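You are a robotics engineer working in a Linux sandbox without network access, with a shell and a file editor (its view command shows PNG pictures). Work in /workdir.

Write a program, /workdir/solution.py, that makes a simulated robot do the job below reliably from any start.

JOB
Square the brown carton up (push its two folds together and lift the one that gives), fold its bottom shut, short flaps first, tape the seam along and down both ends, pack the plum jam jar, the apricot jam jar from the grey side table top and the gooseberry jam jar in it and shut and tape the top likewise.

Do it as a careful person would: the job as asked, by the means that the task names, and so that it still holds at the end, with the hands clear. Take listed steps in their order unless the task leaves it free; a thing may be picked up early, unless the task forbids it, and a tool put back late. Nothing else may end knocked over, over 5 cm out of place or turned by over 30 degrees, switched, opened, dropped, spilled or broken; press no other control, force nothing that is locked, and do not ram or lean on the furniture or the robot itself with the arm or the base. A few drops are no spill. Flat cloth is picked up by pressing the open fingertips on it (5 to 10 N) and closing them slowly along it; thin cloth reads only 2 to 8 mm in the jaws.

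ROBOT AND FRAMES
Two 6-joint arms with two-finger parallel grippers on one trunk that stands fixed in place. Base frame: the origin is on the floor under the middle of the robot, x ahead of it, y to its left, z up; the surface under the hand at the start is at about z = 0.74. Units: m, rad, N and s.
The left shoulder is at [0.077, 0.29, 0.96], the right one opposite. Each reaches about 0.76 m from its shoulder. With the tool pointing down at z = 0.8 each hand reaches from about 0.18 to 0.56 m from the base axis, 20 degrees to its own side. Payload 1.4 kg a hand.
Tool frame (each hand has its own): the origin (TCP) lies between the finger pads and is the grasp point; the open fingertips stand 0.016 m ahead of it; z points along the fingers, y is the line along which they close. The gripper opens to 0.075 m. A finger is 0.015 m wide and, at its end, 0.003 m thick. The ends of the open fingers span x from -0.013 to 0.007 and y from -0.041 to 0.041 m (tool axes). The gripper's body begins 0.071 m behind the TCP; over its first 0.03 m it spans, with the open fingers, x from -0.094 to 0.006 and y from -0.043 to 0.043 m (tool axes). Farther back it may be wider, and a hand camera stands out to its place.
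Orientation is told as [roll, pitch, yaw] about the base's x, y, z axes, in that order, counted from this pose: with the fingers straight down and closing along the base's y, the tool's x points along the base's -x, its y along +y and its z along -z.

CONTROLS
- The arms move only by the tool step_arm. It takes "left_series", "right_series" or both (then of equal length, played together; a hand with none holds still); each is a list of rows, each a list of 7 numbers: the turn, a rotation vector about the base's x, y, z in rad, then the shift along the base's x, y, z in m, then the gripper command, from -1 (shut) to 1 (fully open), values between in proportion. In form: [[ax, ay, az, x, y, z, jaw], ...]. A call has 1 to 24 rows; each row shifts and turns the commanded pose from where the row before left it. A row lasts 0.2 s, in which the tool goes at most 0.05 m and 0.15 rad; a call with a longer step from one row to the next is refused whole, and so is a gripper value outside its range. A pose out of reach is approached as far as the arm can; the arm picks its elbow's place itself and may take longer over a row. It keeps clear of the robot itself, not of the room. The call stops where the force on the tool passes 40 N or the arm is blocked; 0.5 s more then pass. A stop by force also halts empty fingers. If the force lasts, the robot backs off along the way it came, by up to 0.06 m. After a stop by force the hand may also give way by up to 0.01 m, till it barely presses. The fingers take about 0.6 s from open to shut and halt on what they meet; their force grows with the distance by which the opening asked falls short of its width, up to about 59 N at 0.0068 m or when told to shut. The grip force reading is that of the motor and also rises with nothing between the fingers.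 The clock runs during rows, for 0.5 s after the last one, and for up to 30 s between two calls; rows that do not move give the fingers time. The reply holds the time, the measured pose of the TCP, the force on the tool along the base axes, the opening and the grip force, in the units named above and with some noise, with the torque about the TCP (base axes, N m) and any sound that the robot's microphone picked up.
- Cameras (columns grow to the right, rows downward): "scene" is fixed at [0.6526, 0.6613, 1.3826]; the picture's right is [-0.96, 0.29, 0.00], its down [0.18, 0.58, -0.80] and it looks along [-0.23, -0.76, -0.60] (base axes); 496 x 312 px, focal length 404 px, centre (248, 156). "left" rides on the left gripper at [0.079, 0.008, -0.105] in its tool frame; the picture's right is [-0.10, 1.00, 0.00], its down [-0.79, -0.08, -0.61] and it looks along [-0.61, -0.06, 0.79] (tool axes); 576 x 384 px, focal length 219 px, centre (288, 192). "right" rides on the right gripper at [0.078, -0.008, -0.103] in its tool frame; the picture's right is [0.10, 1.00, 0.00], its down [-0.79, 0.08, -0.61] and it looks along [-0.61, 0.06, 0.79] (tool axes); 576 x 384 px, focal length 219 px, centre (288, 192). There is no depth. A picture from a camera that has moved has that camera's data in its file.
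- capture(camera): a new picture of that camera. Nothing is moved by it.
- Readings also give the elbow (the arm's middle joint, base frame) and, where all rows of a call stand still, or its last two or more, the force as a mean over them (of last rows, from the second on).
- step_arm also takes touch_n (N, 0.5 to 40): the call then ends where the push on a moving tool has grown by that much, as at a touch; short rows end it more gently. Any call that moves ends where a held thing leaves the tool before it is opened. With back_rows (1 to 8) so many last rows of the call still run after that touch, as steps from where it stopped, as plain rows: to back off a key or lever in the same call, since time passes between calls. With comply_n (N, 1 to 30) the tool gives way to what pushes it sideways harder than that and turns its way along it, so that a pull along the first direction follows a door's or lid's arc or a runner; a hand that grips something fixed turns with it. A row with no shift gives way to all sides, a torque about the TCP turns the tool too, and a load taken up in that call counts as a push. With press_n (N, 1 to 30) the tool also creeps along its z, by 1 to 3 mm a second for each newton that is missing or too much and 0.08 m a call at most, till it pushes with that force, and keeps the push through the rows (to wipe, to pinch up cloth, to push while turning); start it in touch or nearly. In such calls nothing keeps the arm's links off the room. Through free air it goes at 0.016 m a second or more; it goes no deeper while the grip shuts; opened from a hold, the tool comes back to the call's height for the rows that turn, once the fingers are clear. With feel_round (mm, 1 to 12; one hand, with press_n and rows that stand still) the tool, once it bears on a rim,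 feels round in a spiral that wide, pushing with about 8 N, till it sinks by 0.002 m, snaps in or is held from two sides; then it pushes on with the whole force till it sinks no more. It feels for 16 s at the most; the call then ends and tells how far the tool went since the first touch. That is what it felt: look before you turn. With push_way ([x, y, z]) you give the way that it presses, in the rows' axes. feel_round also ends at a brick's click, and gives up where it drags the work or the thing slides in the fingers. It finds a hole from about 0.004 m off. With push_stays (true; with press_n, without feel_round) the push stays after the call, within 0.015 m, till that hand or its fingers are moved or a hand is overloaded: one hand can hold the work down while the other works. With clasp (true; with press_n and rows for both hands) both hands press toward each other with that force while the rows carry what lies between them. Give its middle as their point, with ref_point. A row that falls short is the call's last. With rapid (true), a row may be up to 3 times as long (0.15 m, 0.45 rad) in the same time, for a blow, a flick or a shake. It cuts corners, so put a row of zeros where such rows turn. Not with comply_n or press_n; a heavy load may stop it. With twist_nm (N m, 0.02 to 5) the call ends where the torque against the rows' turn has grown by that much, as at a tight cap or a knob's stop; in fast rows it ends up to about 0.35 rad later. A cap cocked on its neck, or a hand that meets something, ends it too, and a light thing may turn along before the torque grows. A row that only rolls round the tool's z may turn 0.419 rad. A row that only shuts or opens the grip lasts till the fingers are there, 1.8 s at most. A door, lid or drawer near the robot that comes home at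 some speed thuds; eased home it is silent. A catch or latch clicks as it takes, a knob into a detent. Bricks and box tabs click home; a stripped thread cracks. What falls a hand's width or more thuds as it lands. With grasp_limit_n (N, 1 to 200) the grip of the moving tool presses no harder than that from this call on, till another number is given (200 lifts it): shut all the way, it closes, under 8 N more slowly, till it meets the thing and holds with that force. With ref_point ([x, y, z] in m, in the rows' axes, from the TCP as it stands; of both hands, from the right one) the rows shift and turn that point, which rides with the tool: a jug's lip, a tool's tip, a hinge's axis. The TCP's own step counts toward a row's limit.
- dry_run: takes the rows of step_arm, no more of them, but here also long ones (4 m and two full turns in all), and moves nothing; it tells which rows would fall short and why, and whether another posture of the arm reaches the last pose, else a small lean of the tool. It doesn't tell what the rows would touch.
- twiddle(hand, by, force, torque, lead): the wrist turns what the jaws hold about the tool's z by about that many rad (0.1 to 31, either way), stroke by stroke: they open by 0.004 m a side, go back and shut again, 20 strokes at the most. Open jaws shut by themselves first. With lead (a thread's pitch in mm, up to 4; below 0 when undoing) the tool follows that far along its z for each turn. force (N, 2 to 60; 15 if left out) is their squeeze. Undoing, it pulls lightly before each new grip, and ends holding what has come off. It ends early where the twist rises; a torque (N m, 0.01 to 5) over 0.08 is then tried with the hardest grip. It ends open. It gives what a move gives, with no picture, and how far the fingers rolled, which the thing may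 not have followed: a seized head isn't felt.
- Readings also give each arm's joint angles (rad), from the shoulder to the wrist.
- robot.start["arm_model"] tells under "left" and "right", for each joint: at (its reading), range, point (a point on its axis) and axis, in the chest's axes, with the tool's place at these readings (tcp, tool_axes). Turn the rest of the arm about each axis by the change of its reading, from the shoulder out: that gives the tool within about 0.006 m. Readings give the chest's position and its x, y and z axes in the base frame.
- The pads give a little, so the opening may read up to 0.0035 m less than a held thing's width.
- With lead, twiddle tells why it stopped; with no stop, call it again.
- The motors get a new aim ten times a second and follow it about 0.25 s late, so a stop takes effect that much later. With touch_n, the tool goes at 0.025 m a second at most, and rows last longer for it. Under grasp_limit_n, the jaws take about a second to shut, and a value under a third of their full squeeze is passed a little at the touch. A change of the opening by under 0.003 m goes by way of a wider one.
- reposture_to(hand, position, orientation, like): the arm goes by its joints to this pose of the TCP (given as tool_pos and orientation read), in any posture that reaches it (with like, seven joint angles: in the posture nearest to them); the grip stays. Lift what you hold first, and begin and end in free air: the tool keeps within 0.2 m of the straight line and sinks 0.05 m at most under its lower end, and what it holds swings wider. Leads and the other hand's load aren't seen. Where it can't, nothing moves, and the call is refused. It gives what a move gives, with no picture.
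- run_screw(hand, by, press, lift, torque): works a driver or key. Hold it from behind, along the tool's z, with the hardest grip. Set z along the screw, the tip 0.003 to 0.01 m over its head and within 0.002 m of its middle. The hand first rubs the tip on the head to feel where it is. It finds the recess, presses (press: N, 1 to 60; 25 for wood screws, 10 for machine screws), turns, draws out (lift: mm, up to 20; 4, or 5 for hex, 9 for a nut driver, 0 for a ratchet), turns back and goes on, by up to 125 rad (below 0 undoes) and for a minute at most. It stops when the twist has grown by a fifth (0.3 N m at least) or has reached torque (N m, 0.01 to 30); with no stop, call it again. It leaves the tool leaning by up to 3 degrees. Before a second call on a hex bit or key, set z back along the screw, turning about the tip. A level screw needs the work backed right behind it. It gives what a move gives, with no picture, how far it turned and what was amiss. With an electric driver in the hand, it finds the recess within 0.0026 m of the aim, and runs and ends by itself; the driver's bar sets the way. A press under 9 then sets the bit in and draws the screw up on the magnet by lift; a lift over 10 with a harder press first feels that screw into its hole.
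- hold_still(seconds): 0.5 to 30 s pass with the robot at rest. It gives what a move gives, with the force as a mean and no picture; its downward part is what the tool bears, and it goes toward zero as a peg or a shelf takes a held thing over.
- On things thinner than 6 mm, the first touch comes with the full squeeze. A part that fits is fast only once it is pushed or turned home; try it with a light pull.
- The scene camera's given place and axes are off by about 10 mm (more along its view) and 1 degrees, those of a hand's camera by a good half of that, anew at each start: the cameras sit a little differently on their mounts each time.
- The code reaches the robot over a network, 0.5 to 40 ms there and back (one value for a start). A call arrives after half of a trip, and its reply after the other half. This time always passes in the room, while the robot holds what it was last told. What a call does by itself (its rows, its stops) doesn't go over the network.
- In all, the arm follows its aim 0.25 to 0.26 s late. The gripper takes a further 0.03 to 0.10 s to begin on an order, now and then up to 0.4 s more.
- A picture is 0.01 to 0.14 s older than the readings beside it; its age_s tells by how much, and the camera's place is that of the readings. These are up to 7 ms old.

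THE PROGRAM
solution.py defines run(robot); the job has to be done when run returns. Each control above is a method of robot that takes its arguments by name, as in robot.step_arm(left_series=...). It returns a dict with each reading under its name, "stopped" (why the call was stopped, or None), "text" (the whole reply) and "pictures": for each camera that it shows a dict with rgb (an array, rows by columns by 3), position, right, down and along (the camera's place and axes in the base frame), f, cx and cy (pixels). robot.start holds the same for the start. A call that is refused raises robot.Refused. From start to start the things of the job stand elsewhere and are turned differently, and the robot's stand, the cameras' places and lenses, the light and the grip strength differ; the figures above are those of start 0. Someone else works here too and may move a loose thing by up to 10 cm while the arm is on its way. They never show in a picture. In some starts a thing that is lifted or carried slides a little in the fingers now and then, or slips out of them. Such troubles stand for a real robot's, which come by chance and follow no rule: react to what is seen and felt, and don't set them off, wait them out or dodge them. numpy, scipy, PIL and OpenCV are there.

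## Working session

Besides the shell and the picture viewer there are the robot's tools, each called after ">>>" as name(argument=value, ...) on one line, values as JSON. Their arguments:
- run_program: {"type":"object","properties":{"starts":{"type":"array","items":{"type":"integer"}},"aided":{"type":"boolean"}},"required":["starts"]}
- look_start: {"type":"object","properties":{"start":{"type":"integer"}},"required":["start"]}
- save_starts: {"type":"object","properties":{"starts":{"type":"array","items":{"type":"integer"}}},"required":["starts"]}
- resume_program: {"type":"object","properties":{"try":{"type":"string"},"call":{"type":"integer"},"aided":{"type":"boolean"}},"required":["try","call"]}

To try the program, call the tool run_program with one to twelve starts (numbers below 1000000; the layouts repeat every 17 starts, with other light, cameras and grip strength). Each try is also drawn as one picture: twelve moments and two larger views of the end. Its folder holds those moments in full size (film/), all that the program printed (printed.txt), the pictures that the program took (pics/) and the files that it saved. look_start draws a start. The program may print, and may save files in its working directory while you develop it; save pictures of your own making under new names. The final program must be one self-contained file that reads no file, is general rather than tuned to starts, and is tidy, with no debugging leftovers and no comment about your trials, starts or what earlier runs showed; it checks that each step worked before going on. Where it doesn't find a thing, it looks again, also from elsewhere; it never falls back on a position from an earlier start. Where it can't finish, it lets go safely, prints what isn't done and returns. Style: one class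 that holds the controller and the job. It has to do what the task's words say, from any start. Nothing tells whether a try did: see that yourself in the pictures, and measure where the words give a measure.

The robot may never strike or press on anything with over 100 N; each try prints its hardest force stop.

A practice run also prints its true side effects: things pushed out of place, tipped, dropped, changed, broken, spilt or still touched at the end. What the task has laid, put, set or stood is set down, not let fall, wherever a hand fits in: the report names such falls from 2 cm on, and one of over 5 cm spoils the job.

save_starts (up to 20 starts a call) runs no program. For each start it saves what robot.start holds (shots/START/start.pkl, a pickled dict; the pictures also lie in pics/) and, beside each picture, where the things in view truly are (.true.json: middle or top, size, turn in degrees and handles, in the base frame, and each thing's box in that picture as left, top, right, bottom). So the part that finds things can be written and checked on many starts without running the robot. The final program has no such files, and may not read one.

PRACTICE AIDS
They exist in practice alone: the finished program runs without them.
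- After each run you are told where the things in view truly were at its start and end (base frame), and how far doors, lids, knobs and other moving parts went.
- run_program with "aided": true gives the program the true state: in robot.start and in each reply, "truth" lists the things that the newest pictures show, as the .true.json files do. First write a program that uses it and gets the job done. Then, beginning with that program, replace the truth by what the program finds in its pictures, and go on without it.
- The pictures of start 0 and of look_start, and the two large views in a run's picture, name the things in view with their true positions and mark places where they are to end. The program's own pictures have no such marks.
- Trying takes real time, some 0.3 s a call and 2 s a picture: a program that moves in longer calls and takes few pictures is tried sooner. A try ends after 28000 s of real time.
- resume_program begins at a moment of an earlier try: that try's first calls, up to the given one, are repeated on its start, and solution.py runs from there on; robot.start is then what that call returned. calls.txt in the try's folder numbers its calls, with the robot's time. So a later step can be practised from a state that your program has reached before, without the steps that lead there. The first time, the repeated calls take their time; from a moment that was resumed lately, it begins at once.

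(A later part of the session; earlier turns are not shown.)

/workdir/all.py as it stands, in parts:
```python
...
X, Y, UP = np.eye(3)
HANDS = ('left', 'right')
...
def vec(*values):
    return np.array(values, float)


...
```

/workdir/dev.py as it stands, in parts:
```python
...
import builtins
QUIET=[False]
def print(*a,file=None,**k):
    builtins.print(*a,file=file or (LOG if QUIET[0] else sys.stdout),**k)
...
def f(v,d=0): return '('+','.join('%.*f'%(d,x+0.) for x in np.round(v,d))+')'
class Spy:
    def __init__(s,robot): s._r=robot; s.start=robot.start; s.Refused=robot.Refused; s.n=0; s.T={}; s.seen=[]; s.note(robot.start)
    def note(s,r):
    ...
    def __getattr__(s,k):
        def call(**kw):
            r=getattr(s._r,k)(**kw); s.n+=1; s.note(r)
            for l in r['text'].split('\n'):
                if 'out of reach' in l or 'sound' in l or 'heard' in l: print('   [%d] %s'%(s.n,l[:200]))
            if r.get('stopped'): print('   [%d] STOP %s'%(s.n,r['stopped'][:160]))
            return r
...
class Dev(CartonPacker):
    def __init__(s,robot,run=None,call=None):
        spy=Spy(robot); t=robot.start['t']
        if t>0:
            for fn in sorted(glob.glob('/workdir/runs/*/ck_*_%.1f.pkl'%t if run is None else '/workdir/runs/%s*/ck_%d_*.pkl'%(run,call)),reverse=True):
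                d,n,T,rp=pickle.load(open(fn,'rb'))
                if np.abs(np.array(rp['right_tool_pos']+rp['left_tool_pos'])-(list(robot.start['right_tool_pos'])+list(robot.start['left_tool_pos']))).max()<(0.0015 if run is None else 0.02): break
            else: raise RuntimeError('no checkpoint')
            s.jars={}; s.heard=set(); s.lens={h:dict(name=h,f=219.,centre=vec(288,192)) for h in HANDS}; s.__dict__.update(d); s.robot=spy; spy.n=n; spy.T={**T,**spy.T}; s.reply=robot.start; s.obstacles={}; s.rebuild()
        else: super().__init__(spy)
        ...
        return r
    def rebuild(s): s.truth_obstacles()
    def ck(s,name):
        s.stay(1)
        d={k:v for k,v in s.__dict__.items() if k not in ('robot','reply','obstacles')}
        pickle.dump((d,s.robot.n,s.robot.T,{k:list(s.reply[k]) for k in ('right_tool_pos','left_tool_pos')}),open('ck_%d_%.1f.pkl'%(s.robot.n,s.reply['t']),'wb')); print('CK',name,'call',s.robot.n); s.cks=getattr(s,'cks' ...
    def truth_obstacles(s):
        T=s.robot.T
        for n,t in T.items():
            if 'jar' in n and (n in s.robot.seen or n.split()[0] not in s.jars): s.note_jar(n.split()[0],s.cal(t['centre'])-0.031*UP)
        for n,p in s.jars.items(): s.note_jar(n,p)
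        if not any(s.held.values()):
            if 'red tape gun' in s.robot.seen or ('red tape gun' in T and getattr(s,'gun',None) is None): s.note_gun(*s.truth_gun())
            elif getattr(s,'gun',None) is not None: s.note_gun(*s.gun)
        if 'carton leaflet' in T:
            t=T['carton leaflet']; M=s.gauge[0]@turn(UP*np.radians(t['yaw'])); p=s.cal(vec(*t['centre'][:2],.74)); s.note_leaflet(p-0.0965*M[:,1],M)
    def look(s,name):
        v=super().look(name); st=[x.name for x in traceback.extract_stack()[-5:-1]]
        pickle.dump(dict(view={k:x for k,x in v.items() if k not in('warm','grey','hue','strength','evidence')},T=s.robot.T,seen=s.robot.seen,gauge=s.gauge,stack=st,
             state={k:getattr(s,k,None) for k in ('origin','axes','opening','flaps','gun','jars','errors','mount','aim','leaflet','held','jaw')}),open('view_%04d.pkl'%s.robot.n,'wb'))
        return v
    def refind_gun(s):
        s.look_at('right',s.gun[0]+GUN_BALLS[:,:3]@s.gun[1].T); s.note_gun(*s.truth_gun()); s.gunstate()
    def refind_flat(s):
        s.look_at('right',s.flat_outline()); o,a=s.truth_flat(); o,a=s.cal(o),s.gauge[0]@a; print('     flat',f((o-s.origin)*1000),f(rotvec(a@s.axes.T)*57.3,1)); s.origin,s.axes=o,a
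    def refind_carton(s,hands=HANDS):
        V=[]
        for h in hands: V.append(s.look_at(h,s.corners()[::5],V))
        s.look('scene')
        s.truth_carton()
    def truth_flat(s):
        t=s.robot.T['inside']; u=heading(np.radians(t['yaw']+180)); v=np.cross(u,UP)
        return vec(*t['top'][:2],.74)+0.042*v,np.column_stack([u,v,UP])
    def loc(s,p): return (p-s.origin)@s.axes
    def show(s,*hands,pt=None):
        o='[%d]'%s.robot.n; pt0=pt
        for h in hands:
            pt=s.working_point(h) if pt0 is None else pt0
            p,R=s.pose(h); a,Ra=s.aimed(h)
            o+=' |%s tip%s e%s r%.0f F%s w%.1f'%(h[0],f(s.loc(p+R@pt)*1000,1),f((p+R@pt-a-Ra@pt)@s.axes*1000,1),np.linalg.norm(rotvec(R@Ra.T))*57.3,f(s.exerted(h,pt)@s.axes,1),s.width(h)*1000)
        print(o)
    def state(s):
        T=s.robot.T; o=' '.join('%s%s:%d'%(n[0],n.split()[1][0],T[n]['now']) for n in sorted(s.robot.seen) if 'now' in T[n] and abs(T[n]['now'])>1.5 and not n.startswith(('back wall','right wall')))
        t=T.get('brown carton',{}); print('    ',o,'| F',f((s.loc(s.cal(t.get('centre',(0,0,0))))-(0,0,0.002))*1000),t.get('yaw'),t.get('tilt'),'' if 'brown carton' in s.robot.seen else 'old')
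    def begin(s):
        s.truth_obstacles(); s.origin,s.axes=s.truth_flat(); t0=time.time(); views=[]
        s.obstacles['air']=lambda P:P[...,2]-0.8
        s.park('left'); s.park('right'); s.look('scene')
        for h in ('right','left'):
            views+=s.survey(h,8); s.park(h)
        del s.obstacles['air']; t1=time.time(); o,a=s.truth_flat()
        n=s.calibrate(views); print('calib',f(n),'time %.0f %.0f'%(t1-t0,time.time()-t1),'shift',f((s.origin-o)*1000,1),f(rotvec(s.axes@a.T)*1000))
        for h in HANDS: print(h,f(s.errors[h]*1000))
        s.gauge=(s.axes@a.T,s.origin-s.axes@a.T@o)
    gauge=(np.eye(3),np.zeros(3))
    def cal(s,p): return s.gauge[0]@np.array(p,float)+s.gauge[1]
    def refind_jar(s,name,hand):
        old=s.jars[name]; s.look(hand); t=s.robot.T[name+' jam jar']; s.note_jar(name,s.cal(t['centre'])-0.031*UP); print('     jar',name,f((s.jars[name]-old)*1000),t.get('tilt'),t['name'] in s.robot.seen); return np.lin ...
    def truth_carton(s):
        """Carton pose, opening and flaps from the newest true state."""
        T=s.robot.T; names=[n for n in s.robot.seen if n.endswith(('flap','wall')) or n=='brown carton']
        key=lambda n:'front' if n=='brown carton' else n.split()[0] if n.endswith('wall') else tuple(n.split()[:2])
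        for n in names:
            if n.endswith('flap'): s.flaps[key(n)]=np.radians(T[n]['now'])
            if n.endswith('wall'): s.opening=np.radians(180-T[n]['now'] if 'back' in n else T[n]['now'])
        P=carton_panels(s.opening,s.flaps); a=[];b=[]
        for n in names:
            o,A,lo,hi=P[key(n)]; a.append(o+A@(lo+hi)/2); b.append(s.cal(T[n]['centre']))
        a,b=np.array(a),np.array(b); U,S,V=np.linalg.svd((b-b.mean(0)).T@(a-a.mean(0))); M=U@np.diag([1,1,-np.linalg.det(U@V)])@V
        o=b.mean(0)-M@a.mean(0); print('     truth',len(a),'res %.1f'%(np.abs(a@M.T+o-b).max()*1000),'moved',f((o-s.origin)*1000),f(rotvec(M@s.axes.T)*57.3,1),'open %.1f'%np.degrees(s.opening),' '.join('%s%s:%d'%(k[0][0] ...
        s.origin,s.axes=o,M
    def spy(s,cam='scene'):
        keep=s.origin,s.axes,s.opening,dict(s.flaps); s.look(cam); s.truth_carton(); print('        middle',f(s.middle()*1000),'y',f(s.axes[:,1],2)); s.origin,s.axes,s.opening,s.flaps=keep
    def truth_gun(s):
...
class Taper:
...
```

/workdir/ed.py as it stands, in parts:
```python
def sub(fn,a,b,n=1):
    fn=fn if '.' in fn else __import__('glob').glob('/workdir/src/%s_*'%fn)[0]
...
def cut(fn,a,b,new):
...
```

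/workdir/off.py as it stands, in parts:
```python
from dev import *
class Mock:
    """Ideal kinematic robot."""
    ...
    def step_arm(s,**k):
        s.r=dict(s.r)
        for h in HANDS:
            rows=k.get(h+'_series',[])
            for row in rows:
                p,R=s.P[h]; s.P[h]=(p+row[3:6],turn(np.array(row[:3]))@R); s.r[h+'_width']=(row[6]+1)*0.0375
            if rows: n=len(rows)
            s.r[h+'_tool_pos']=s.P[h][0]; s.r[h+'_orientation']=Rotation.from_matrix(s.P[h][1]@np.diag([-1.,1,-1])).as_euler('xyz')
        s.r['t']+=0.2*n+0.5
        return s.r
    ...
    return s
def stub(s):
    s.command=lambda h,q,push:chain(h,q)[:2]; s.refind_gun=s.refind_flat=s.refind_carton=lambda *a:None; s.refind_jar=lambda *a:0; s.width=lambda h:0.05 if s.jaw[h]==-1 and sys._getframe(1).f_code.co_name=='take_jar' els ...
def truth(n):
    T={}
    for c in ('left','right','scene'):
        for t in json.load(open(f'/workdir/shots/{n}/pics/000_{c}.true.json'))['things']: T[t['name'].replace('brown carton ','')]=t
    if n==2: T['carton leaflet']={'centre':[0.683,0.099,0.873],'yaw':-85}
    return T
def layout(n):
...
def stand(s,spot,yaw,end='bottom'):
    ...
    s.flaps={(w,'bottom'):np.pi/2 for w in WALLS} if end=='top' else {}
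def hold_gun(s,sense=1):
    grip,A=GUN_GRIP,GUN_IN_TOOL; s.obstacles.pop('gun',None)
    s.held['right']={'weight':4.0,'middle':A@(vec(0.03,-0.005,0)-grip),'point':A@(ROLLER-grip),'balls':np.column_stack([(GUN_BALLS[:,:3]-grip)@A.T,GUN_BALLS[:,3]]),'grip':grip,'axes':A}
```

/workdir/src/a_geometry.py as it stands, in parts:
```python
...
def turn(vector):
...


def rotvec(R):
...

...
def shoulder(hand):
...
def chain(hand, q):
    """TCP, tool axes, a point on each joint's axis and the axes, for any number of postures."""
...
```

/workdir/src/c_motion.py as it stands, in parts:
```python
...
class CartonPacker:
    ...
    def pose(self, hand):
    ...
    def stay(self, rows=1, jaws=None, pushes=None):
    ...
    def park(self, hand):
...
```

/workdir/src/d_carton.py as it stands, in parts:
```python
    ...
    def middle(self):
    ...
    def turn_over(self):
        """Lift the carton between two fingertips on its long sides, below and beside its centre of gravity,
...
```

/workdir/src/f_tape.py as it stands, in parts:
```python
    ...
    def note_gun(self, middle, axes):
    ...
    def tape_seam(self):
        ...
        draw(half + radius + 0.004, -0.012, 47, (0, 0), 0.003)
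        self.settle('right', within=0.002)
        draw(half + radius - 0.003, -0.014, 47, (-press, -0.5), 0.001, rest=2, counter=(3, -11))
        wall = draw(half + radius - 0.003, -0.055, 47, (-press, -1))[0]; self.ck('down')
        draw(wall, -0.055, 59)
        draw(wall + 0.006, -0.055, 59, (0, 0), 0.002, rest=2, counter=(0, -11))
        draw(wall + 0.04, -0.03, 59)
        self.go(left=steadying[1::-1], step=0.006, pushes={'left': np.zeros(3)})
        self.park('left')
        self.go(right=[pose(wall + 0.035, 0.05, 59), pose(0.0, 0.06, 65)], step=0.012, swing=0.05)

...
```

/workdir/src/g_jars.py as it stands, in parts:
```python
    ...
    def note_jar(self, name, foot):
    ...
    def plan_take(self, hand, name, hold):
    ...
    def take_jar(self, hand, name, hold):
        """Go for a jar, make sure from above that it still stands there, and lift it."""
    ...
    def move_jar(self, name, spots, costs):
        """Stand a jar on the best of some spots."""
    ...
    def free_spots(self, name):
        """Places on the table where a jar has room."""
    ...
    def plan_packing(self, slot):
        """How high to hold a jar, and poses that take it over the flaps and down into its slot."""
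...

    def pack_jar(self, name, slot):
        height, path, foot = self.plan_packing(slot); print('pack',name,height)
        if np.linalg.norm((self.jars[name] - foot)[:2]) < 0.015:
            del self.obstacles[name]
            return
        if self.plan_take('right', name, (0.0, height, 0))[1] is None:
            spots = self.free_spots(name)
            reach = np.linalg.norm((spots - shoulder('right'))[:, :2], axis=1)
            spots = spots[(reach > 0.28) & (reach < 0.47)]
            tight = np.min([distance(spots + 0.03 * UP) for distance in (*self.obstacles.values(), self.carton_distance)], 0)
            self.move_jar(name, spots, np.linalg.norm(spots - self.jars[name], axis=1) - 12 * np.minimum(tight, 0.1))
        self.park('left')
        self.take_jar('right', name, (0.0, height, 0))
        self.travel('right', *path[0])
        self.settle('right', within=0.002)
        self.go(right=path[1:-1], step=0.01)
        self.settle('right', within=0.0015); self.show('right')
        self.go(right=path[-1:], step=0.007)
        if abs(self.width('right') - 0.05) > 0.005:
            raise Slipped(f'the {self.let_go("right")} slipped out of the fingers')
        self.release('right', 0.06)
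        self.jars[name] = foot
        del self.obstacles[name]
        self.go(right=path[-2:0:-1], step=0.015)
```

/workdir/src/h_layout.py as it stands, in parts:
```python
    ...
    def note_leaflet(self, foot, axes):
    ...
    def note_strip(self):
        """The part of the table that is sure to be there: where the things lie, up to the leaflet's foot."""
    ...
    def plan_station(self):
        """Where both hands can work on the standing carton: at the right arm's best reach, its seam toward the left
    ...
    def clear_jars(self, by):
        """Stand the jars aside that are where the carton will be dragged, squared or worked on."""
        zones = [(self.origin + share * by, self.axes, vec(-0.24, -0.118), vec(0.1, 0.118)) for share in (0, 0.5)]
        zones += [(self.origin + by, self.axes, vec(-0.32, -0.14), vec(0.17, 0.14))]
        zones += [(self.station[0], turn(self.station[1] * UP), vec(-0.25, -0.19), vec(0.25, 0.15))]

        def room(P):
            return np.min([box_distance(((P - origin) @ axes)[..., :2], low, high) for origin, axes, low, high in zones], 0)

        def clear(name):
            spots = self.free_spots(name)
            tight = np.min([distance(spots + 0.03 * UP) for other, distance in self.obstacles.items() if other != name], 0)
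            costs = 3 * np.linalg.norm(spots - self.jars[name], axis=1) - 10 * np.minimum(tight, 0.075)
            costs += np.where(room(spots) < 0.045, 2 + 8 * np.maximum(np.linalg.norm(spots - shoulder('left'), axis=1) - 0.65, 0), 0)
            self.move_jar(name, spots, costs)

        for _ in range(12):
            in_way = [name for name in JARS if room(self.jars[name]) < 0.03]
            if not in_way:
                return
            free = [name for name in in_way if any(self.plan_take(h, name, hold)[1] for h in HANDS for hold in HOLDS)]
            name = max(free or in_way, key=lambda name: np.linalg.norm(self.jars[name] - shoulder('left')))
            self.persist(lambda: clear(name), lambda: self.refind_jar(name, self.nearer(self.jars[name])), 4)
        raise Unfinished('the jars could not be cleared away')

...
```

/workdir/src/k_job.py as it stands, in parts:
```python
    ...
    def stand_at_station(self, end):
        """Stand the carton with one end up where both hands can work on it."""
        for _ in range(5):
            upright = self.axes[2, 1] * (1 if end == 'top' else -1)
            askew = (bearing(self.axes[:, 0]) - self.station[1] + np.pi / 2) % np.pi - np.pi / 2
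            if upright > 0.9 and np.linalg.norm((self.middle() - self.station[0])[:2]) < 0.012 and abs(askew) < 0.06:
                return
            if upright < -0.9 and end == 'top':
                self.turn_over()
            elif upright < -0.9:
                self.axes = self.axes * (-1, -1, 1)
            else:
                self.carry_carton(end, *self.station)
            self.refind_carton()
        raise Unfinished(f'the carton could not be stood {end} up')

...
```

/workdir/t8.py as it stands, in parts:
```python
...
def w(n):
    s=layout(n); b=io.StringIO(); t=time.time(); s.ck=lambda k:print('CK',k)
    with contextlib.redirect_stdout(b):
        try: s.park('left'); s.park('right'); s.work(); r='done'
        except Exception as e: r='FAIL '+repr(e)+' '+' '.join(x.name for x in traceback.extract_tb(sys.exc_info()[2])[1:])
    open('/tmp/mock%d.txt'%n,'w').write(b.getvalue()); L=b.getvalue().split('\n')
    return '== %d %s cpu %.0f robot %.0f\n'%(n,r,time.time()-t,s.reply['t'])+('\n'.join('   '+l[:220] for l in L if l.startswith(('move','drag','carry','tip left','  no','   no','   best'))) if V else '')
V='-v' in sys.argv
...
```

```bash
cd /workdir; cp -r src bak/src_0225; cp dev.py bak/dev_0225.py; cp off.py bak/off_0225.py
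python3 - <<'E'
import re
d=open('dev.py').read()
a=d.index("    def rebuild(s)"); b=d.index("    def truth_obstacles")
d=d[:a]+'''    def rebuild(s):
        s.note_leaflet(*s.leaflet); s.note_gun(*s.gun)
        for n,p in s.jars.items(): s.note_jar(n,p)
        for v in s.held.values():
            if v: v['obstacle']=s.obstacles.get(v['name']) if v['obstacle'] else None
        s.obstacles={k:v for k,v in s.obstacles.items() if k in getattr(s,'okeys',s.obstacles)}
    def ck(s,name):
        d={k:v for k,v in s.__dict__.items() if k not in ('robot','reply','obstacles','held')}
        d['held']={h:v and {**v,'obstacle':bool(v['obstacle'])} for h,v in s.held.items()}; d['okeys']=list(s.obstacles)
        if s.robot.last!='step_arm': s.stay(1)
        pickle.dump((d,s.robot.n,s.robot.T,{k:list(s.reply[k]) for k in ('right_tool_pos','left_tool_pos')}),open('ck_%d_%.1f.pkl'%(s.robot.n,s.reply['t']),'wb')); print('CK',name,'call',s.robot.n,'t %.0f cpu %.0f'%(s.reply['t'],time.process_time())); s.cks=getattr(s,'cks',[])+['%s:%d'%(name,s.robot.n)]
    def trouble(s,e):
        t='!%d %s @%s'%(s.robot.n,str(e)[:70],'<'.join(x.name for x in traceback.extract_tb(e.__traceback__)[:0:-1] if x.name not in ('<lambda>','send','play','go','persist'))); print(t); s.cks=getattr(s,'cks',[])+['\\n'+t+'\\n']
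        if s.robot.T: s.look('scene'); s.state()
    def spot_gun(s,views):
        ok=super().spot_gun(views); o='     gun %s %s'%(ok,f(np.array(s.sure),2))
        if 'red tape gun' in s.robot.seen and s.gun is not None:
            p,A=s.truth_gun(); o+=' err%s %.1f tilt %s'%(f((s.gun[0]-p)*1000),rotvec(s.gun[1]@A.T)[2]*57.3,s.robot.T['red tape gun']['tilt'])
        print('[%d]'%s.robot.n,o); return ok
    def spot_jar(s,name,views):
        s.sure=(0,0); ok=super().spot_jar(name,views); o='     jar %s %s %s'%(name,ok,f(np.array(s.sure),2)); t=s.robot.T.get(name+' jam jar')
        if t and name in s.jars: o+=' err%s tilt %s %s'%(f((s.jars[name]-s.cal(t['centre'])+0.031*UP)*1000),t.get('tilt'),'' if t['name'] in s.robot.seen else 'old')
        print('[%d]'%s.robot.n,o); return ok
    def spot_carton(s,views):
        was=s.middle(); ok=super().spot_carton(views)
        print('[%d]'%s.robot.n,'     carton',ok,'moved',f((s.middle()-was)*1000),'y',f(s.axes[:,1],2),'open %.1f'%np.degrees(s.opening),' '.join('%s%s:%d'%(k[0][0],k[1][0],np.degrees(x)) for k,x in s.flaps.items() if abs(x)>0.03)); s.compare(); return ok
    def compare(s):
        if sum(n.endswith(('flap','wall')) for n in s.robot.seen)<3: return
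        keep=s.origin,s.axes,s.opening,dict(s.flaps); s.truth_carton(); s.origin,s.axes,s.opening,s.flaps=keep
    def calibrate(s,views,**k):
        n=super().calibrate(views,**k)
        if 'inside' in s.robot.T:
            o,a=s.truth_flat(); s.gauge=(s.axes@a.T,s.origin-s.axes@a.T@o); print('gauge',f((s.origin-o)*1000,1),f(rotvec(s.axes@a.T)*1000))
        return n
    def spot_leaflet(s,views):
        ok=super().spot_leaflet(views); t=s.robot.T.get('carton leaflet')
        if t: M=turn(UP*np.radians(t['yaw'])); print('     leaflet err',f((s.leaflet[0]-s.cal(vec(*t['centre'][:2],.74)-0.0965*M[:,1]))@M*1000),'%.1f'%(rotvec(s.leaflet[1]@M.T)[2]*57.3))
        return ok
'''+d[b:]
a=d.index("    def refind_gun(s):"); b=d.index("    def truth_flat")
d=d[:a]+d[b:]
a=d.index("    def begin(s):"); b=d.index("    gauge=(np.eye(3)")
d=d[:a]+d[b:]
a=d.index("    def refind_jar(s"); b=d.index("    def truth_carton")
d=d[:a]+d[b:]
d=d.replace("keep=s.origin,s.axes,s.opening,dict(s.flaps); s.look(cam); s.truth_carton(); print('        middle',f(s.middle()*1000),'y',f(s.axes[:,1],2)); s.origin,s.axes,s.opening,s.flaps=keep","if SPY[0] and s.robot.T: s.look(cam); s.compare()")
d=d.replace("QUIET=[False]","QUIET=[False]; SPY=[False]")
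d=d.replace("s.n=0; s.T={};","s.n=0; s.last=None; s.T={};").replace("s.n+=1; s.note(r)","s.n+=1; s.last=k; s.note(r)")
d=d.replace("s.jars={}; s.heard=set(); s.lens","s.jars={}; s.square=False; s.heard=set(); s.lens")
d=d.replace("    def state(s):\n","    def state(s):\n        if not s.robot.T or s.origin is None: return\n")
d=d.replace("state={k:getattr(s,k,None) for k in ('origin','axes','opening','flaps','gun','jars','errors','mount','aim','leaflet','held','jaw')})","state={k:getattr(s,k,None) for k in ('origin','axes','opening','flaps','gun','jars','errors','mount','aim','leaflet','jaw','square')},held={h:x and x['name'] for h,x in s.held.items()})")
open('dev.py','w').write(d)
o=open('off.py').read()
a=o.index("def stub(s):"); b=o.index("def truth(n)")
o=o[:a]+'''def stub(s):
    s.command=lambda h,q,push:chain(h,q)[:2]; s.spot_gun=s.spot_carton=s.spot_jar=lambda *a:True; s.confirm=lambda *a:None
    W={'take_jar':0.05,'take_gun':0.022,'carry_carton':0.003,'carton':0.003,'gun':0.022}
    s.width=lambda h:W.get(s.held[h]['name'],0.05) if s.held[h] else W.get(sys._getframe(1).f_code.co_name,0.0) if s.jaw[h]==-1 else s.reply[h+'_width']
    s.look=lambda h:{'name':h,'place':s.pose(h)[0]+s.pose(h)[1]@s.mount[h][0] if h in HANDS else np.zeros(3)}; globals()['votes']=dev.votes=lambda *a:np.zeros(1)
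    s.spy=lambda *a:None; s.truth_carton=lambda:None; s.state=lambda:None; s.show=lambda *a,**k:None; s.ck=lambda n:None; s.settle=lambda *a,**k:None; s.gunstate=lambda:None; s.peek=lambda *a:None; Taper.rep=lambda *a:None
'''+o[b:]
o=o.replace("from dev import *","from dev import *\nimport dev")
o=o.replace("s.r['t']+=0.2*n+0.5","s.r['t']+=0.2*n+0.5; s.r['text']='heard: rip'")
a=o.index("def hold_gun")
o=o[:a]
open('off.py','w').write(o)
E
cat ed.py; sed -i "s/'  no','   no','   best'/'  no','   no','   best','!'/" t8.py
python3 - <<'E'
from ed import *
sub('k',"""            if upright < -0.9 and end == 'top':
                self.turn_over()
            elif upright < -0.9:
                self.axes = self.axes * (-1, -1, 1)
""","""            if upright < -0.9:
                self.turn_over()
""")
E
time python3 t8.py -v 0 4
```

```text
def sub(fn,a,b,n=1):
    fn=fn if '.' in fn else __import__('glob').glob('/workdir/src/%s_*'%fn)[0]
    s=open(fn).read(); assert s.count(a)>=1,(fn,a); open(fn,'w').write(s.replace(a,b) if n==0 else s.replace(a,b,n))
def cut(fn,a,b,new):
    fn=fn if '.' in fn else __import__('glob').glob('/workdir/src/%s_*'%fn)[0]
    s=open(fn).read(); i=s.index(a); j=len(s) if b is None else s.index(b,i+1); open(fn,'w').write(s[:i]+new+s[j:])
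== 0 FAIL Unfinished('the plum jar is out of reach') work pack persist <lambda> pack_jar move_jar cpu 38 robot 558
   drag gun right (0.000,-0.030,0.000) 0.90 score 1.60
   move gooseberry right 0.9 (0.657,-0.061,0.740) (0.668,0.001,0.740) 3.40
   move apricot left 0.7 (0.568,0.063,0.740) (0.580,0.089,0.740) 3.65
   drag carton right (0.048,0.000,0.000) 0.00 score 1.60
   carry left 0.95 back (0.150,1.529,0.400,0.490,0.015)
   tip left -0.3 (-0.48,-0.69,-0.54) (-0.14,0.67,-0.73)
   !223 the plum jar is out of reach @move_jar<pack_jar
   !229 the plum jar is out of reach @move_jar<pack_jar
   !235 the plum jar is out of reach @move_jar<pack_jar
   !241 the plum jar is out of reach @move_jar<pack_jar
   !247 the plum jar is out of reach @move_jar<pack_jar
== 4 done cpu 37 robot 977
   drag gun right (0.000,-0.030,0.000) 0.75 score 1.60
   move apricot left 0.7 (0.555,-0.027,0.740) (0.591,0.155,0.740) 3.12
   move gooseberry right 0.9 (0.508,0.049,0.740) (0.504,0.209,0.740) 3.03
   drag carton right (0.108,0.000,0.000) 0.00 score 1.60
   carry right 0.89 back (0.150,-1.649,0.000,0.390,0.015)
   tip left 0.0 (-0.57,-0.62,-0.54) (-0.05,0.68,-0.73)
   move plum left 0.9 (0.696,0.104,0.740) (0.354,-0.283,0.740) 2.86
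   move apricot left 0.9 (0.591,0.155,0.740) (0.354,-0.283,0.740) 3.49
   move gooseberry left 0.9 (0.504,0.209,0.740) (0.354,-0.283,0.740) 3.53
real	0m39.405s
user	1m11.253s
sys	0m4.116s
```

```bash
cd /workdir; cat > t20.py <<'E'
import os; os.environ['OMP_NUM_THREADS']=os.environ['OPENBLAS_NUM_THREADS']='1'
from off import *
import builtins; P=builtins.print
QUIET[0]=True
for n in range(17):
    s=layout(n); s.note_strip(); s.plan_station()
    o=''
    for name in JARS:
        L=(s.jars[name]-s.leaflet[0])@s.leaflet[1]
        o+=' | %s %s L%s r%.2f '%(name[0],f(s.jars[name][:2],2),f(L[:2],2),np.linalg.norm((s.jars[name]-shoulder('left'))[:2]))+''.join('x' if s.plan_take('left',name,h)[1] else '.' for h in HOLDS)
    P(n,o)
E
python3 t20.py
```

```text
0  | p (0.69,0.17) L(-0.44,-0.26) r0.65 ...xxx | a (0.57,0.06) L(-0.28,-0.27) r0.56 .xxxxx | g (0.66,-0.06) L(-0.25,-0.12) r0.70 ....xx
1  | p (0.67,-0.15) L(-0.25,-0.10) r0.75 ...... | a (0.59,-0.07) L(-0.25,-0.21) r0.65 ...xxx | g (0.63,-0.25) L(-0.15,-0.05) r0.79 ......
2  | p (0.38,0.28) L(-0.20,-0.19) r0.32 xxxxxx | a (0.59,0.38) L(-0.29,0.03) r0.54 .xxxxx | g (0.34,0.40) L(-0.33,-0.22) r0.30 xxxxxx
3  | p (0.67,-0.16) L(-0.34,-0.14) r0.77 ...... | a (0.74,-0.26) L(-0.31,-0.02) r0.88 ...... | g (0.72,-0.09) L(-0.42,-0.15) r0.77 ......
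4  | p (0.70,0.10) L(-0.44,-0.13) r0.67 ...xxx | a (0.56,-0.03) L(-0.24,-0.13) r0.59 ..xxxx | g (0.51,0.05) L(-0.26,-0.22) r0.51 xxxxxx
5  | p (0.54,-0.25) L(-0.24,-0.09) r0.73 ...... | a (0.47,-0.18) L(-0.25,-0.19) r0.63 ..xxxx | g (0.61,-0.07) L(-0.42,-0.17) r0.66 ...xxx
6  | p (0.37,0.00) L(-0.25,-0.25) r0.43 xxxxxx | a (0.60,-0.09) L(-0.35,-0.01) r0.67 ...xxx | g (0.49,-0.13) L(-0.24,-0.07) r0.60 ..xxxx
7  | p (0.46,-0.05) L(-0.22,-0.22) r0.53 .xxxxx | a (0.55,0.09) L(-0.38,-0.25) r0.53 .xxxxx | g (0.66,-0.06) L(-0.35,-0.06) r0.70 ....xx
8  | p (0.54,-0.10) L(-0.24,-0.22) r0.63 ..xxxx | a (0.62,-0.17) L(-0.25,-0.12) r0.73 ...... | g (0.51,0.04) L(-0.32,-0.34) r0.52 xxxxxx
9  | p (0.60,-0.10) L(-0.24,-0.19) r0.67 ...xxx | a (0.77,-0.18) L(-0.30,-0.01) r0.86 ...... | g (0.72,-0.09) L(-0.32,-0.10) r0.77 ......
10  | p (0.65,-0.27) L(-0.24,-0.08) r0.82 ...... | a (0.62,-0.10) L(-0.35,-0.22) r0.69 ...xxx | g (0.74,-0.19) L(-0.37,-0.07) r0.84 ......
11  | p (0.58,0.00) L(-0.16,-0.17) r0.60 ..xxxx | a (0.69,0.14) L(-0.34,-0.17) r0.65 ...xxx | g (0.54,0.09) L(-0.20,-0.25) r0.52 xxxxxx
12  | p (0.46,0.02) L(-0.26,-0.25) r0.49 xxxxxx | a (0.61,-0.07) L(-0.30,-0.08) r0.66 ...xxx | g (0.46,-0.08) L(-0.19,-0.18) r0.55 .xxxxx
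13  | p (0.52,-0.16) L(-0.24,-0.25) r0.65 ...xxx | a (0.65,-0.07) L(-0.39,-0.22) r0.70 ....xx | g (0.76,-0.18) L(-0.39,-0.06) r0.85 ......
14  | p (0.65,0.02) L(-0.41,-0.24) r0.65 ...xxx | a (0.46,-0.08) L(-0.20,-0.30) r0.55 .xxxxx | g (0.74,-0.07) L(-0.40,-0.10) r0.77 ......
15  | p (0.57,-0.08) L(-0.28,-0.11) r0.64 ..xxxx | a (0.42,0.03) L(-0.25,-0.31) r0.45 xxxxxx | g (0.63,-0.14) L(-0.27,-0.04) r0.72 ....xx
16  | p (0.56,-0.17) L(-0.26,-0.13) r0.68 ...xxx | a (0.78,-0.21) L(-0.37,0.06) r0.88 ...... | g (0.56,-0.04) L(-0.35,-0.22) r0.60 ..xxxx
```

```bash
cd /workdir; cat > t21.py <<'E'
import os; os.environ['OMP_NUM_THREADS']=os.environ['OPENBLAS_NUM_THREADS']='1'
from off import *
import builtins; P=builtins.print
QUIET[0]=True
s=layout(0); s.note_strip(); s.plan_station(); s.park('left'); s.park('right')
s.note_jar('gooseberry',vec(0.668,0.001,0.740)); s.note_jar('apricot',vec(0.580,0.089,0.740))
stand(s,s.station[0],s.station[1],'top'); P(s.station)
for drop in (None,'apricot','gooseberry','counter'):
    keep=dict(s.obstacles); s.obstacles.pop(drop,None)
    P(drop,''.join('x' if s.plan_take('left','plum',h)[1] else '.' for h in HOLDS)); s.obstacles=keep
E
python3 t21.py
```

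```text
(array([ 0.4308, -0.1028,  0.74  ]), np.float64(2.3148769153442177))
None ......
apricot ...xxx
gooseberry ......
counter ..xxxx
```

```bash
cd /workdir; python3 - <<'E'
from ed import *
cut('g',"    def pack_jar","        self.park('left')\n        self.take_jar('right'",'''    def in_reach(self, name):
        return any(self.plan_take(hand, name, hold)[1] for hand, hold in product(HANDS, HOLDS))

    def fetch_jar(self, name):
        """Stand a jar where the right hand can take it from straight above; first those that bar the way to it."""
        for other in sorted(set(JARS) & set(self.obstacles), key=lambda other: np.linalg.norm(self.jars[other] - self.jars[name])):
            if other != name and not self.in_reach(name) and self.in_reach(other):
                self.fetch_jar(other)
        spots = self.free_spots(name)
        reach = np.linalg.norm((spots - shoulder('right'))[:, :2], axis=1)
        spots = spots[(reach > 0.28) & (reach < 0.47)]
        tight = np.min([distance(spots + 0.03 * UP) for distance in (*self.obstacles.values(), self.carton_distance)], 0)
        self.move_jar(name, spots, np.linalg.norm(spots - self.jars[name], axis=1) - 12 * np.minimum(tight, 0.1))

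    def pack_jar(self, name, slot):
        height, path, foot = self.plan_packing(slot); print('pack',name,height)
        if np.linalg.norm((self.jars[name] - foot)[:2]) < 0.015:
            del self.obstacles[name]
            return
        if self.plan_take('right', name, (0.0, height, 0))[1] is None:
            self.fetch_jar(name)
''')
sub('h',"free = [name for name in in_way if any(self.plan_take(h, name, hold)[1] for h in HANDS for hold in HOLDS)]","free = [name for name in in_way if self.in_reach(name)]")
E
time python3 t8.py -v 2>&1 | grep -v "drag\|carry\|tip left"
```

```text
== 0 done cpu 34 robot 942
   move gooseberry right 0.9 (0.657,-0.061,0.740) (0.668,0.001,0.740) 3.40
   move apricot left 0.7 (0.568,0.063,0.740) (0.580,0.089,0.740) 3.65
   move apricot left 0.9 (0.580,0.089,0.740) (0.350,-0.282,0.740) 3.69
   move plum left 1.05 (0.693,0.174,0.740) (0.332,-0.194,0.740) 1.87
   move gooseberry left 0.9 (0.668,0.001,0.740) (0.368,-0.300,0.740) 3.64
== 1 done cpu 32 robot 959
   move gooseberry right 0.9 (0.632,-0.249,0.740) (0.630,0.047,0.740) 2.73
   move plum right 0.9 (0.668,-0.147,0.740) (0.683,-0.042,0.740) 2.67
   move apricot left 1.05 (0.592,-0.074,0.740) (0.718,0.064,0.740) 1.96
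   move plum right 0.9 (0.683,-0.042,0.740) (0.435,-0.360,0.740) 3.73
   move apricot left 1.05 (0.718,0.064,0.740) (0.347,-0.307,0.740) 2.49
   move gooseberry right 0.9 (0.630,0.047,0.740) (0.435,-0.360,0.740) 3.68
== 2 done cpu 26 robot 962
   move apricot left 0.4 (0.593,0.385,0.740) (0.550,0.456,0.740) 3.58
   move plum left 0.0 (0.383,0.275,0.740) (0.396,0.492,0.740) 3.30
   move gooseberry left 0.0 (0.340,0.402,0.740) (0.272,0.481,0.740) 3.49
   move plum left 0.0 (0.396,0.492,0.740) (0.279,0.106,0.740) 4.00
   move apricot left 0.4 (0.550,0.456,0.740) (0.307,0.083,0.740) 3.83
   move gooseberry left 0.0 (0.272,0.481,0.740) (0.279,0.106,0.740) 4.02
== 3 done cpu 28 robot 913
   move apricot right 0.9 (0.735,-0.262,0.740) (0.642,-0.033,0.740) 2.90
   move plum right 0.7 (0.672,-0.165,0.740) (0.147,-0.528,0.740) 1.64
   move apricot right 0.9 (0.642,-0.033,0.740) (0.465,-0.422,0.740) 3.64
   move gooseberry right 1.05 (0.721,-0.091,0.740) (0.465,-0.422,0.740) 2.70
== 4 done cpu 37 robot 977
   move apricot left 0.7 (0.555,-0.027,0.740) (0.591,0.155,0.740) 3.12
   move gooseberry right 0.9 (0.508,0.049,0.740) (0.504,0.209,0.740) 3.03
   move plum left 0.9 (0.696,0.104,0.740) (0.354,-0.283,0.740) 2.86
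   move apricot left 0.9 (0.591,0.155,0.740) (0.354,-0.283,0.740) 3.49
   move gooseberry left 0.9 (0.504,0.209,0.740) (0.354,-0.283,0.740) 3.53
== 5 done cpu 48 robot 963
   move plum right 0.9 (0.542,-0.253,0.740) (0.609,0.041,0.740) 2.71
   move gooseberry right 0.9 (0.606,-0.074,0.740) (0.681,-0.028,0.740) 3.11
   move apricot right 0.0 (0.470,-0.180,0.740) (0.053,-0.534,0.740) 2.08
      no route left (0.347,0.037,1.005) (0.73,0.00,1.81,0.77,1.30,-1.26) {}
      no route left (0.498,-0.052,0.797) (0.50,1.29,0.58,0.91,0.95,0.02) {'table': 21, 'counter': 11, 'carton': -5}
   !227 the left arm finds no free way @travel<turn_over<stand_at_station
   move plum right 0.9 (0.609,0.041,0.740) (0.422,-0.369,0.740) 3.65
   move gooseberry right 0.9 (0.681,-0.028,0.740) (0.422,-0.369,0.740) 3.61
== 6 done cpu 38 robot 995
   move apricot left 0.9 (0.605,-0.090,0.740) (0.685,0.054,0.740) 3.19
   move gooseberry left 0.7 (0.486,-0.129,0.740) (0.612,0.122,0.740) 2.83
   move plum left 0.4 (0.366,-0.002,0.740) (0.539,0.191,0.740) 2.87
   move plum left 0.7 (0.539,0.191,0.740) (0.342,-0.241,0.740) 3.54
   move apricot left 0.9 (0.685,0.054,0.740) (0.342,-0.241,0.740) 3.48
   move gooseberry left 0.7 (0.612,0.122,0.740) (0.342,-0.241,0.740) 3.74
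== 7 done cpu 34 robot 968
   move gooseberry right 0.9 (0.664,-0.063,0.740) (0.643,0.040,0.740) 3.25
   move plum left 0.9 (0.462,-0.049,0.740) (0.696,0.128,0.740) 2.77
   move apricot left 0.4 (0.545,0.088,0.740) (0.572,0.110,0.740) 3.72
   move plum left 0.9 (0.696,0.128,0.740) (0.342,-0.261,0.740) 3.60
   move apricot left 0.7 (0.572,0.110,0.740) (0.342,-0.261,0.740) 3.63
   move gooseberry left 0.9 (0.643,0.040,0.740) (0.342,-0.261,0.740) 3.71
== 8 done cpu 31 robot 989
   move apricot right 0.9 (0.622,-0.168,0.740) (0.645,-0.011,0.740) 3.14
   move plum right 1.05 (0.544,-0.103,0.740) (0.716,-0.082,0.740) 2.02
   move gooseberry left 0.9 (0.511,0.038,0.740) (0.698,0.077,0.740) 1.94
   move plum right 1.05 (0.716,-0.082,0.740) (0.416,-0.383,0.740) 2.57
   move apricot left 0.9 (0.645,-0.011,0.740) (0.345,-0.312,0.740) 3.70
   move gooseberry left 0.9 (0.698,0.077,0.740) (0.345,-0.312,0.740) 2.55
== 9 done cpu 24 robot 912
   move plum right 0.9 (0.600,-0.095,0.740) (0.659,-0.016,0.740) 3.38
   move plum right 0.9 (0.659,-0.016,0.740) (0.394,-0.387,0.740) 3.67
   move apricot right 1.15 (0.771,-0.179,0.740) (0.429,-0.387,0.740) 1.97
   move gooseberry right 1.05 (0.723,-0.094,0.740) (0.411,-0.405,0.740) 2.67
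== 10 done cpu 27 robot 944
   move gooseberry right 1.05 (0.745,-0.190,0.740) (0.746,-0.141,0.740) 2.58
   move plum right 0.9 (0.648,-0.273,0.740) (0.675,-0.035,0.740) 2.35
   move apricot right 0.7 (0.618,-0.100,0.740) (0.145,-0.530,0.740) 1.64
   move plum right 0.9 (0.675,-0.035,0.740) (0.463,-0.424,0.740) 3.69
   move gooseberry right 1.05 (0.746,-0.141,0.740) (0.463,-0.424,0.740) 2.51
== 11 FAIL Unfinished('the free fold is out of reach') work persist square_up push_fold plan_hook choose cpu 11 robot 151
   move plum right 0.9 (0.580,0.004,0.740) (0.647,0.033,0.740) 3.46
   move gooseberry left 0.4 (0.541,0.090,0.740) (0.569,0.133,0.740) 3.68
     no choice right feasible per column [ 689  563  705  705  722  746  776  817  886 1013 1181 1313 1322 1322 1329 1330 1330] all 557 of 1456
      best room {'trunk': '(2,-5,14,14,15,18,20,23,31,50,79,109,126,128,136,147,155)'}
   !48 the free fold is out of reach @choose<plan_hook<push_fold<square_up
     no choice right feasible per column [ 689  563  705  705  722  746  776  817  886 1013 1181 1313 1322 1322 1329 1330 1330] all 557 of 1456
      best room {'trunk': '(2,-5,14,14,15,18,20,23,31,50,79,109,126,128,136,147,155)'}
   !54 the free fold is out of reach @choose<plan_hook<push_fold<square_up
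     no choice right feasible per column [ 689  563  705  705  722  746  776  817  886 1013 1181 1313 1322 1322 1329 1330 1330] all 557 of 1456
      best room {'trunk': '(2,-5,14,14,15,18,20,23,31,50,79,109,126,128,136,147,155)'}
   !60 the free fold is out of reach @choose<plan_hook<push_fold<square_up
     no choice right feasible per column [ 689  563  705  705  722  746  776  817  886 1013 1181 1313 1322 1322 1329 1330 1330] all 557 of 1456
      best room {'trunk': '(2,-5,14,14,15,18,20,23,31,50,79,109,126,128,136,147,155)'}
   !66 the free fold is out of reach @choose<plan_hook<push_fold<square_up
     no choice right feasible per column [ 689  563  705  705  722  746  776  817  886 1013 1181 1313 1322 1322 1329 1330 1330] all 557 of 1456
      best room {'trunk': '(2,-5,14,14,15,18,20,23,31,50,79,109,126,128,136,147,155)'}
   !72 the free fold is out of reach @choose<plan_hook<push_fold<square_up
     no choice right feasible per column [ 689  563  705  705  722  746  776  817  886 1013 1181 1313 1322 1322 1329 1330 1330] all 557 of 1456
      best room {'trunk': '(2,-5,14,14,15,18,20,23,31,50,79,109,126,128,136,147,155)'}
== 12 done cpu 29 robot 973
   move apricot left 0.9 (0.606,-0.069,0.740) (0.671,0.021,0.740) 3.29
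   move gooseberry left 0.7 (0.460,-0.079,0.740) (0.599,0.091,0.740) 3.08
   move plum left 0.7 (0.463,0.022,0.740) (0.668,0.163,0.740) 2.93
   move plum left 0.7 (0.668,0.163,0.740) (0.340,-0.250,0.740) 3.56
   move apricot left 0.9 (0.671,0.021,0.740) (0.358,-0.302,0.740) 3.53
   move gooseberry left 0.7 (0.599,0.091,0.740) (0.340,-0.250,0.740) 3.72
== 13 done cpu 31 robot 919
   move gooseberry right 1.15 (0.761,-0.177,0.740) (0.750,-0.117,0.740) 2.13
   move apricot right 0.9 (0.651,-0.068,0.740) (0.680,-0.011,0.740) 3.15
   move plum right 0.4 (0.520,-0.158,0.740) (0.450,-0.488,0.740) 2.77
   move apricot right 0.9 (0.680,-0.011,0.740) (0.503,-0.364,0.740) 3.46
   move gooseberry right 1.15 (0.750,-0.117,0.740) (0.521,-0.347,0.740) 2.38
== 14 FAIL Unfinished('the jars could not be cleared away') work persist square_up place_flat clear_jars cpu 31 robot 1064
   move apricot left 0.4 (0.463,-0.077,0.740) (0.486,-0.047,0.740) 1.72
   move apricot left 0.4 (0.486,-0.047,0.740) (0.486,-0.047,0.740) 1.83
   move apricot left 0.4 (0.486,-0.047,0.740) (0.486,-0.047,0.740) 1.83
   move apricot left 0.4 (0.486,-0.047,0.740) (0.486,-0.047,0.740) 1.83
   move apricot left 0.4 (0.486,-0.047,0.740) (0.486,-0.047,0.740) 1.83
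   move apricot left 0.4 (0.486,-0.047,0.740) (0.486,-0.047,0.740) 1.83
   move apricot left 0.4 (0.486,-0.047,0.740) (0.486,-0.047,0.740) 1.83
   move apricot left 0.4 (0.486,-0.047,0.740) (0.486,-0.047,0.740) 1.83
   move apricot left 0.4 (0.486,-0.047,0.740) (0.486,-0.047,0.740) 1.83
   move apricot left 0.4 (0.486,-0.047,0.740) (0.486,-0.047,0.740) 1.83
   move apricot left 0.4 (0.486,-0.047,0.740) (0.486,-0.047,0.740) 1.83
   move apricot left 0.4 (0.486,-0.047,0.740) (0.486,-0.047,0.740) 1.83
   !145 the jars could not be cleared away @clear_jars<place_flat<square_up
   move apricot left 0.4 (0.486,-0.047,0.740) (0.486,-0.047,0.740) 1.83
   move apricot left 0.4 (0.486,-0.047,0.740) (0.486,-0.047,0.740) 1.83
   move apricot left 0.4 (0.486,-0.047,0.740) (0.486,-0.047,0.740) 1.83
   move apricot left 0.4 (0.486,-0.047,0.740) (0.486,-0.047,0.740) 1.83
   move apricot left 0.4 (0.486,-0.047,0.740) (0.486,-0.047,0.740) 1.83
   move apricot left 0.4 (0.486,-0.047,0.740) (0.486,-0.047,0.740) 1.83
   move apricot left 0.4 (0.486,-0.047,0.740) (0.486,-0.047,0.740) 1.83
   move apricot left 0.4 (0.486,-0.047,0.740) (0.486,-0.047,0.740) 1.83
   move apricot left 0.4 (0.486,-0.047,0.740) (0.486,-0.047,0.740) 1.83
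   move apricot left 0.4 (0.486,-0.047,0.740) (0.486,-0.047,0.740) 1.83
   move apricot left 0.4 (0.486,-0.047,0.740) (0.486,-0.047,0.740) 1.83
   move apricot left 0.4 (0.486,-0.047,0.740) (0.486,-0.047,0.740) 1.83
   !283 the jars could not be cleared away @clear_jars<place_flat<square_up
   move apricot left 0.4 (0.486,-0.047,0.740) (0.486,-0.047,0.740) 1.83
   move apricot left 0.4 (0.486,-0.047,0.740) (0.486,-0.047,0.740) 1.83
   move apricot left 0.4 (0.486,-0.047,0.740) (0.486,-0.047,0.740) 1.83
   move apricot left 0.4 (0.486,-0.047,0.740) (0.486,-0.047,0.740) 1.83
   move apricot left 0.4 (0.486,-0.047,0.740) (0.486,-0.047,0.740) 1.83
   move apricot left 0.4 (0.486,-0.047,0.740) (0.486,-0.047,0.740) 1.83
   move apricot left 0.4 (0.486,-0.047,0.740) (0.486,-0.047,0.740) 1.83
   move apricot left 0.4 (0.486,-0.047,0.740) (0.486,-0.047,0.740) 1.83
   move apricot left 0.4 (0.486,-0.047,0.740) (0.486,-0.047,0.740) 1.83
   move apricot left 0.4 (0.486,-0.047,0.740) (0.486,-0.047,0.740) 1.83
   move apricot left 0.4 (0.486,-0.047,0.740) (0.486,-0.047,0.740) 1.83
   move apricot left 0.4 (0.486,-0.047,0.740) (0.486,-0.047,0.740) 1.83
   !421 the jars could not be cleared away @clear_jars<place_flat<square_up
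   move apricot left 0.4 (0.486,-0.047,0.740) (0.486,-0.047,0.740) 1.83
   move apricot left 0.4 (0.486,-0.047,0.740) (0.486,-0.047,0.740) 1.83
   move apricot left 0.4 (0.486,-0.047,0.740) (0.486,-0.047,0.740) 1.83
   move apricot left 0.4 (0.486,-0.047,0.740) (0.486,-0.047,0.740) 1.83
   move apricot left 0.4 (0.486,-0.047,0.740) (0.486,-0.047,0.740) 1.83
   move apricot left 0.4 (0.486,-0.047,0.740) (0.486,-0.047,0.740) 1.83
   move apricot left 0.4 (0.486,-0.047,0.740) (0.486,-0.047,0.740) 1.83
   move apricot left 0.4 (0.486,-0.047,0.740) (0.486,-0.047,0.740) 1.83
   move apricot left 0.4 (0.486,-0.047,0.740) (0.486,-0.047,0.740) 1.83
   move apricot left 0.4 (0.486,-0.047,0.740) (0.486,-0.047,0.740) 1.83
   move apricot left 0.4 (0.486,-0.047,0.740) (0.486,-0.047,0.740) 1.83
   move apricot left 0.4 (0.486,-0.047,0.740) (0.486,-0.047,0.740) 1.83
   !559 the jars could not be cleared away @clear_jars<place_flat<square_up
   move apricot left 0.4 (0.486,-0.047,0.740) (0.486,-0.047,0.740) 1.83
   move apricot left 0.4 (0.486,-0.047,0.740) (0.486,-0.047,0.740) 1.83
   move apricot left 0.4 (0.486,-0.047,0.740) (0.486,-0.047,0.740) 1.83
   move apricot left 0.4 (0.486,-0.047,0.740) (0.486,-0.047,0.740) 1.83
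   move apricot left 0.4 (0.486,-0.047,0.740) (0.486,-0.047,0.740) 1.83
   move apricot left 0.4 (0.486,-0.047,0.740) (0.486,-0.047,0.740) 1.83
   move apricot left 0.4 (0.486,-0.047,0.740) (0.486,-0.047,0.740) 1.83
   move apricot left 0.4 (0.486,-0.047,0.740) (0.486,-0.047,0.740) 1.83
   move apricot left 0.4 (0.486,-0.047,0.740) (0.486,-0.047,0.740) 1.83
   move apricot left 0.4 (0.486,-0.047,0.740) (0.486,-0.047,0.740) 1.83
   move apricot left 0.4 (0.486,-0.047,0.740) (0.486,-0.047,0.740) 1.83
   move apricot left 0.4 (0.486,-0.047,0.740) (0.486,-0.047,0.740) 1.83
   !697 the jars could not be cleared away @clear_jars<place_flat<square_up
   move apricot left 0.4 (0.486,-0.047,0.740) (0.486,-0.047,0.740) 1.83
   move apricot left 0.4 (0.486,-0.047,0.740) (0.486,-0.047,0.740) 1.83
   move apricot left 0.4 (0.486,-0.047,0.740) (0.486,-0.047,0.740) 1.83
   move apricot left 0.4 (0.486,-0.047,0.740) (0.486,-0.047,0.740) 1.83
   move apricot left 0.4 (0.486,-0.047,0.740) (0.486,-0.047,0.740) 1.83
   move apricot left 0.4 (0.486,-0.047,0.740) (0.486,-0.047,0.740) 1.83
   move apricot left 0.4 (0.486,-0.047,0.740) (0.486,-0.047,0.740) 1.83
   move apricot left 0.4 (0.486,-0.047,0.740) (0.486,-0.047,0.740) 1.83
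   move apricot left 0.4 (0.486,-0.047,0.740) (0.486,-0.047,0.740) 1.83
   move apricot left 0.4 (0.486,-0.047,0.740) (0.486,-0.047,0.740) 1.83
   move apricot left 0.4 (0.486,-0.047,0.740) (0.486,-0.047,0.740) 1.83
   move apricot left 0.4 (0.486,-0.047,0.740) (0.486,-0.047,0.740) 1.83
== 15 done cpu 32 robot 989
   move gooseberry right 0.9 (0.627,-0.140,0.740) (0.637,0.050,0.740) 2.93
   move plum right 0.9 (0.575,-0.079,0.740) (0.567,0.120,0.740) 3.02
   move apricot right 1.05 (0.416,0.033,0.741) (0.708,-0.021,0.740) 1.85
   move plum left 0.7 (0.567,0.120,0.740) (0.337,-0.251,0.740) 3.60
   move apricot right 1.05 (0.708,-0.021,0.740) (0.355,-0.304,0.740) 2.16
   move gooseberry left 0.7 (0.637,0.050,0.740) (0.337,-0.251,0.740) 3.73
== 16 done cpu 31 robot 959
   move apricot right 1.15 (0.782,-0.210,0.740) (0.751,-0.103,0.740) 1.86
   move plum right 0.9 (0.561,-0.167,0.740) (0.675,-0.038,0.740) 3.09
   move gooseberry right 0.9 (0.557,-0.038,0.740) (0.616,0.047,0.740) 3.37
   move plum right 0.9 (0.675,-0.038,0.740) (0.396,-0.358,0.740) 3.70
   move apricot right 1.05 (0.751,-0.103,0.740) (0.415,-0.375,0.740) 1.67
   move gooseberry right 0.9 (0.616,0.047,0.740) (0.396,-0.358,0.740) 3.67
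real	4m32.068s
user	8m17.009s
sys	0m22.517s
```

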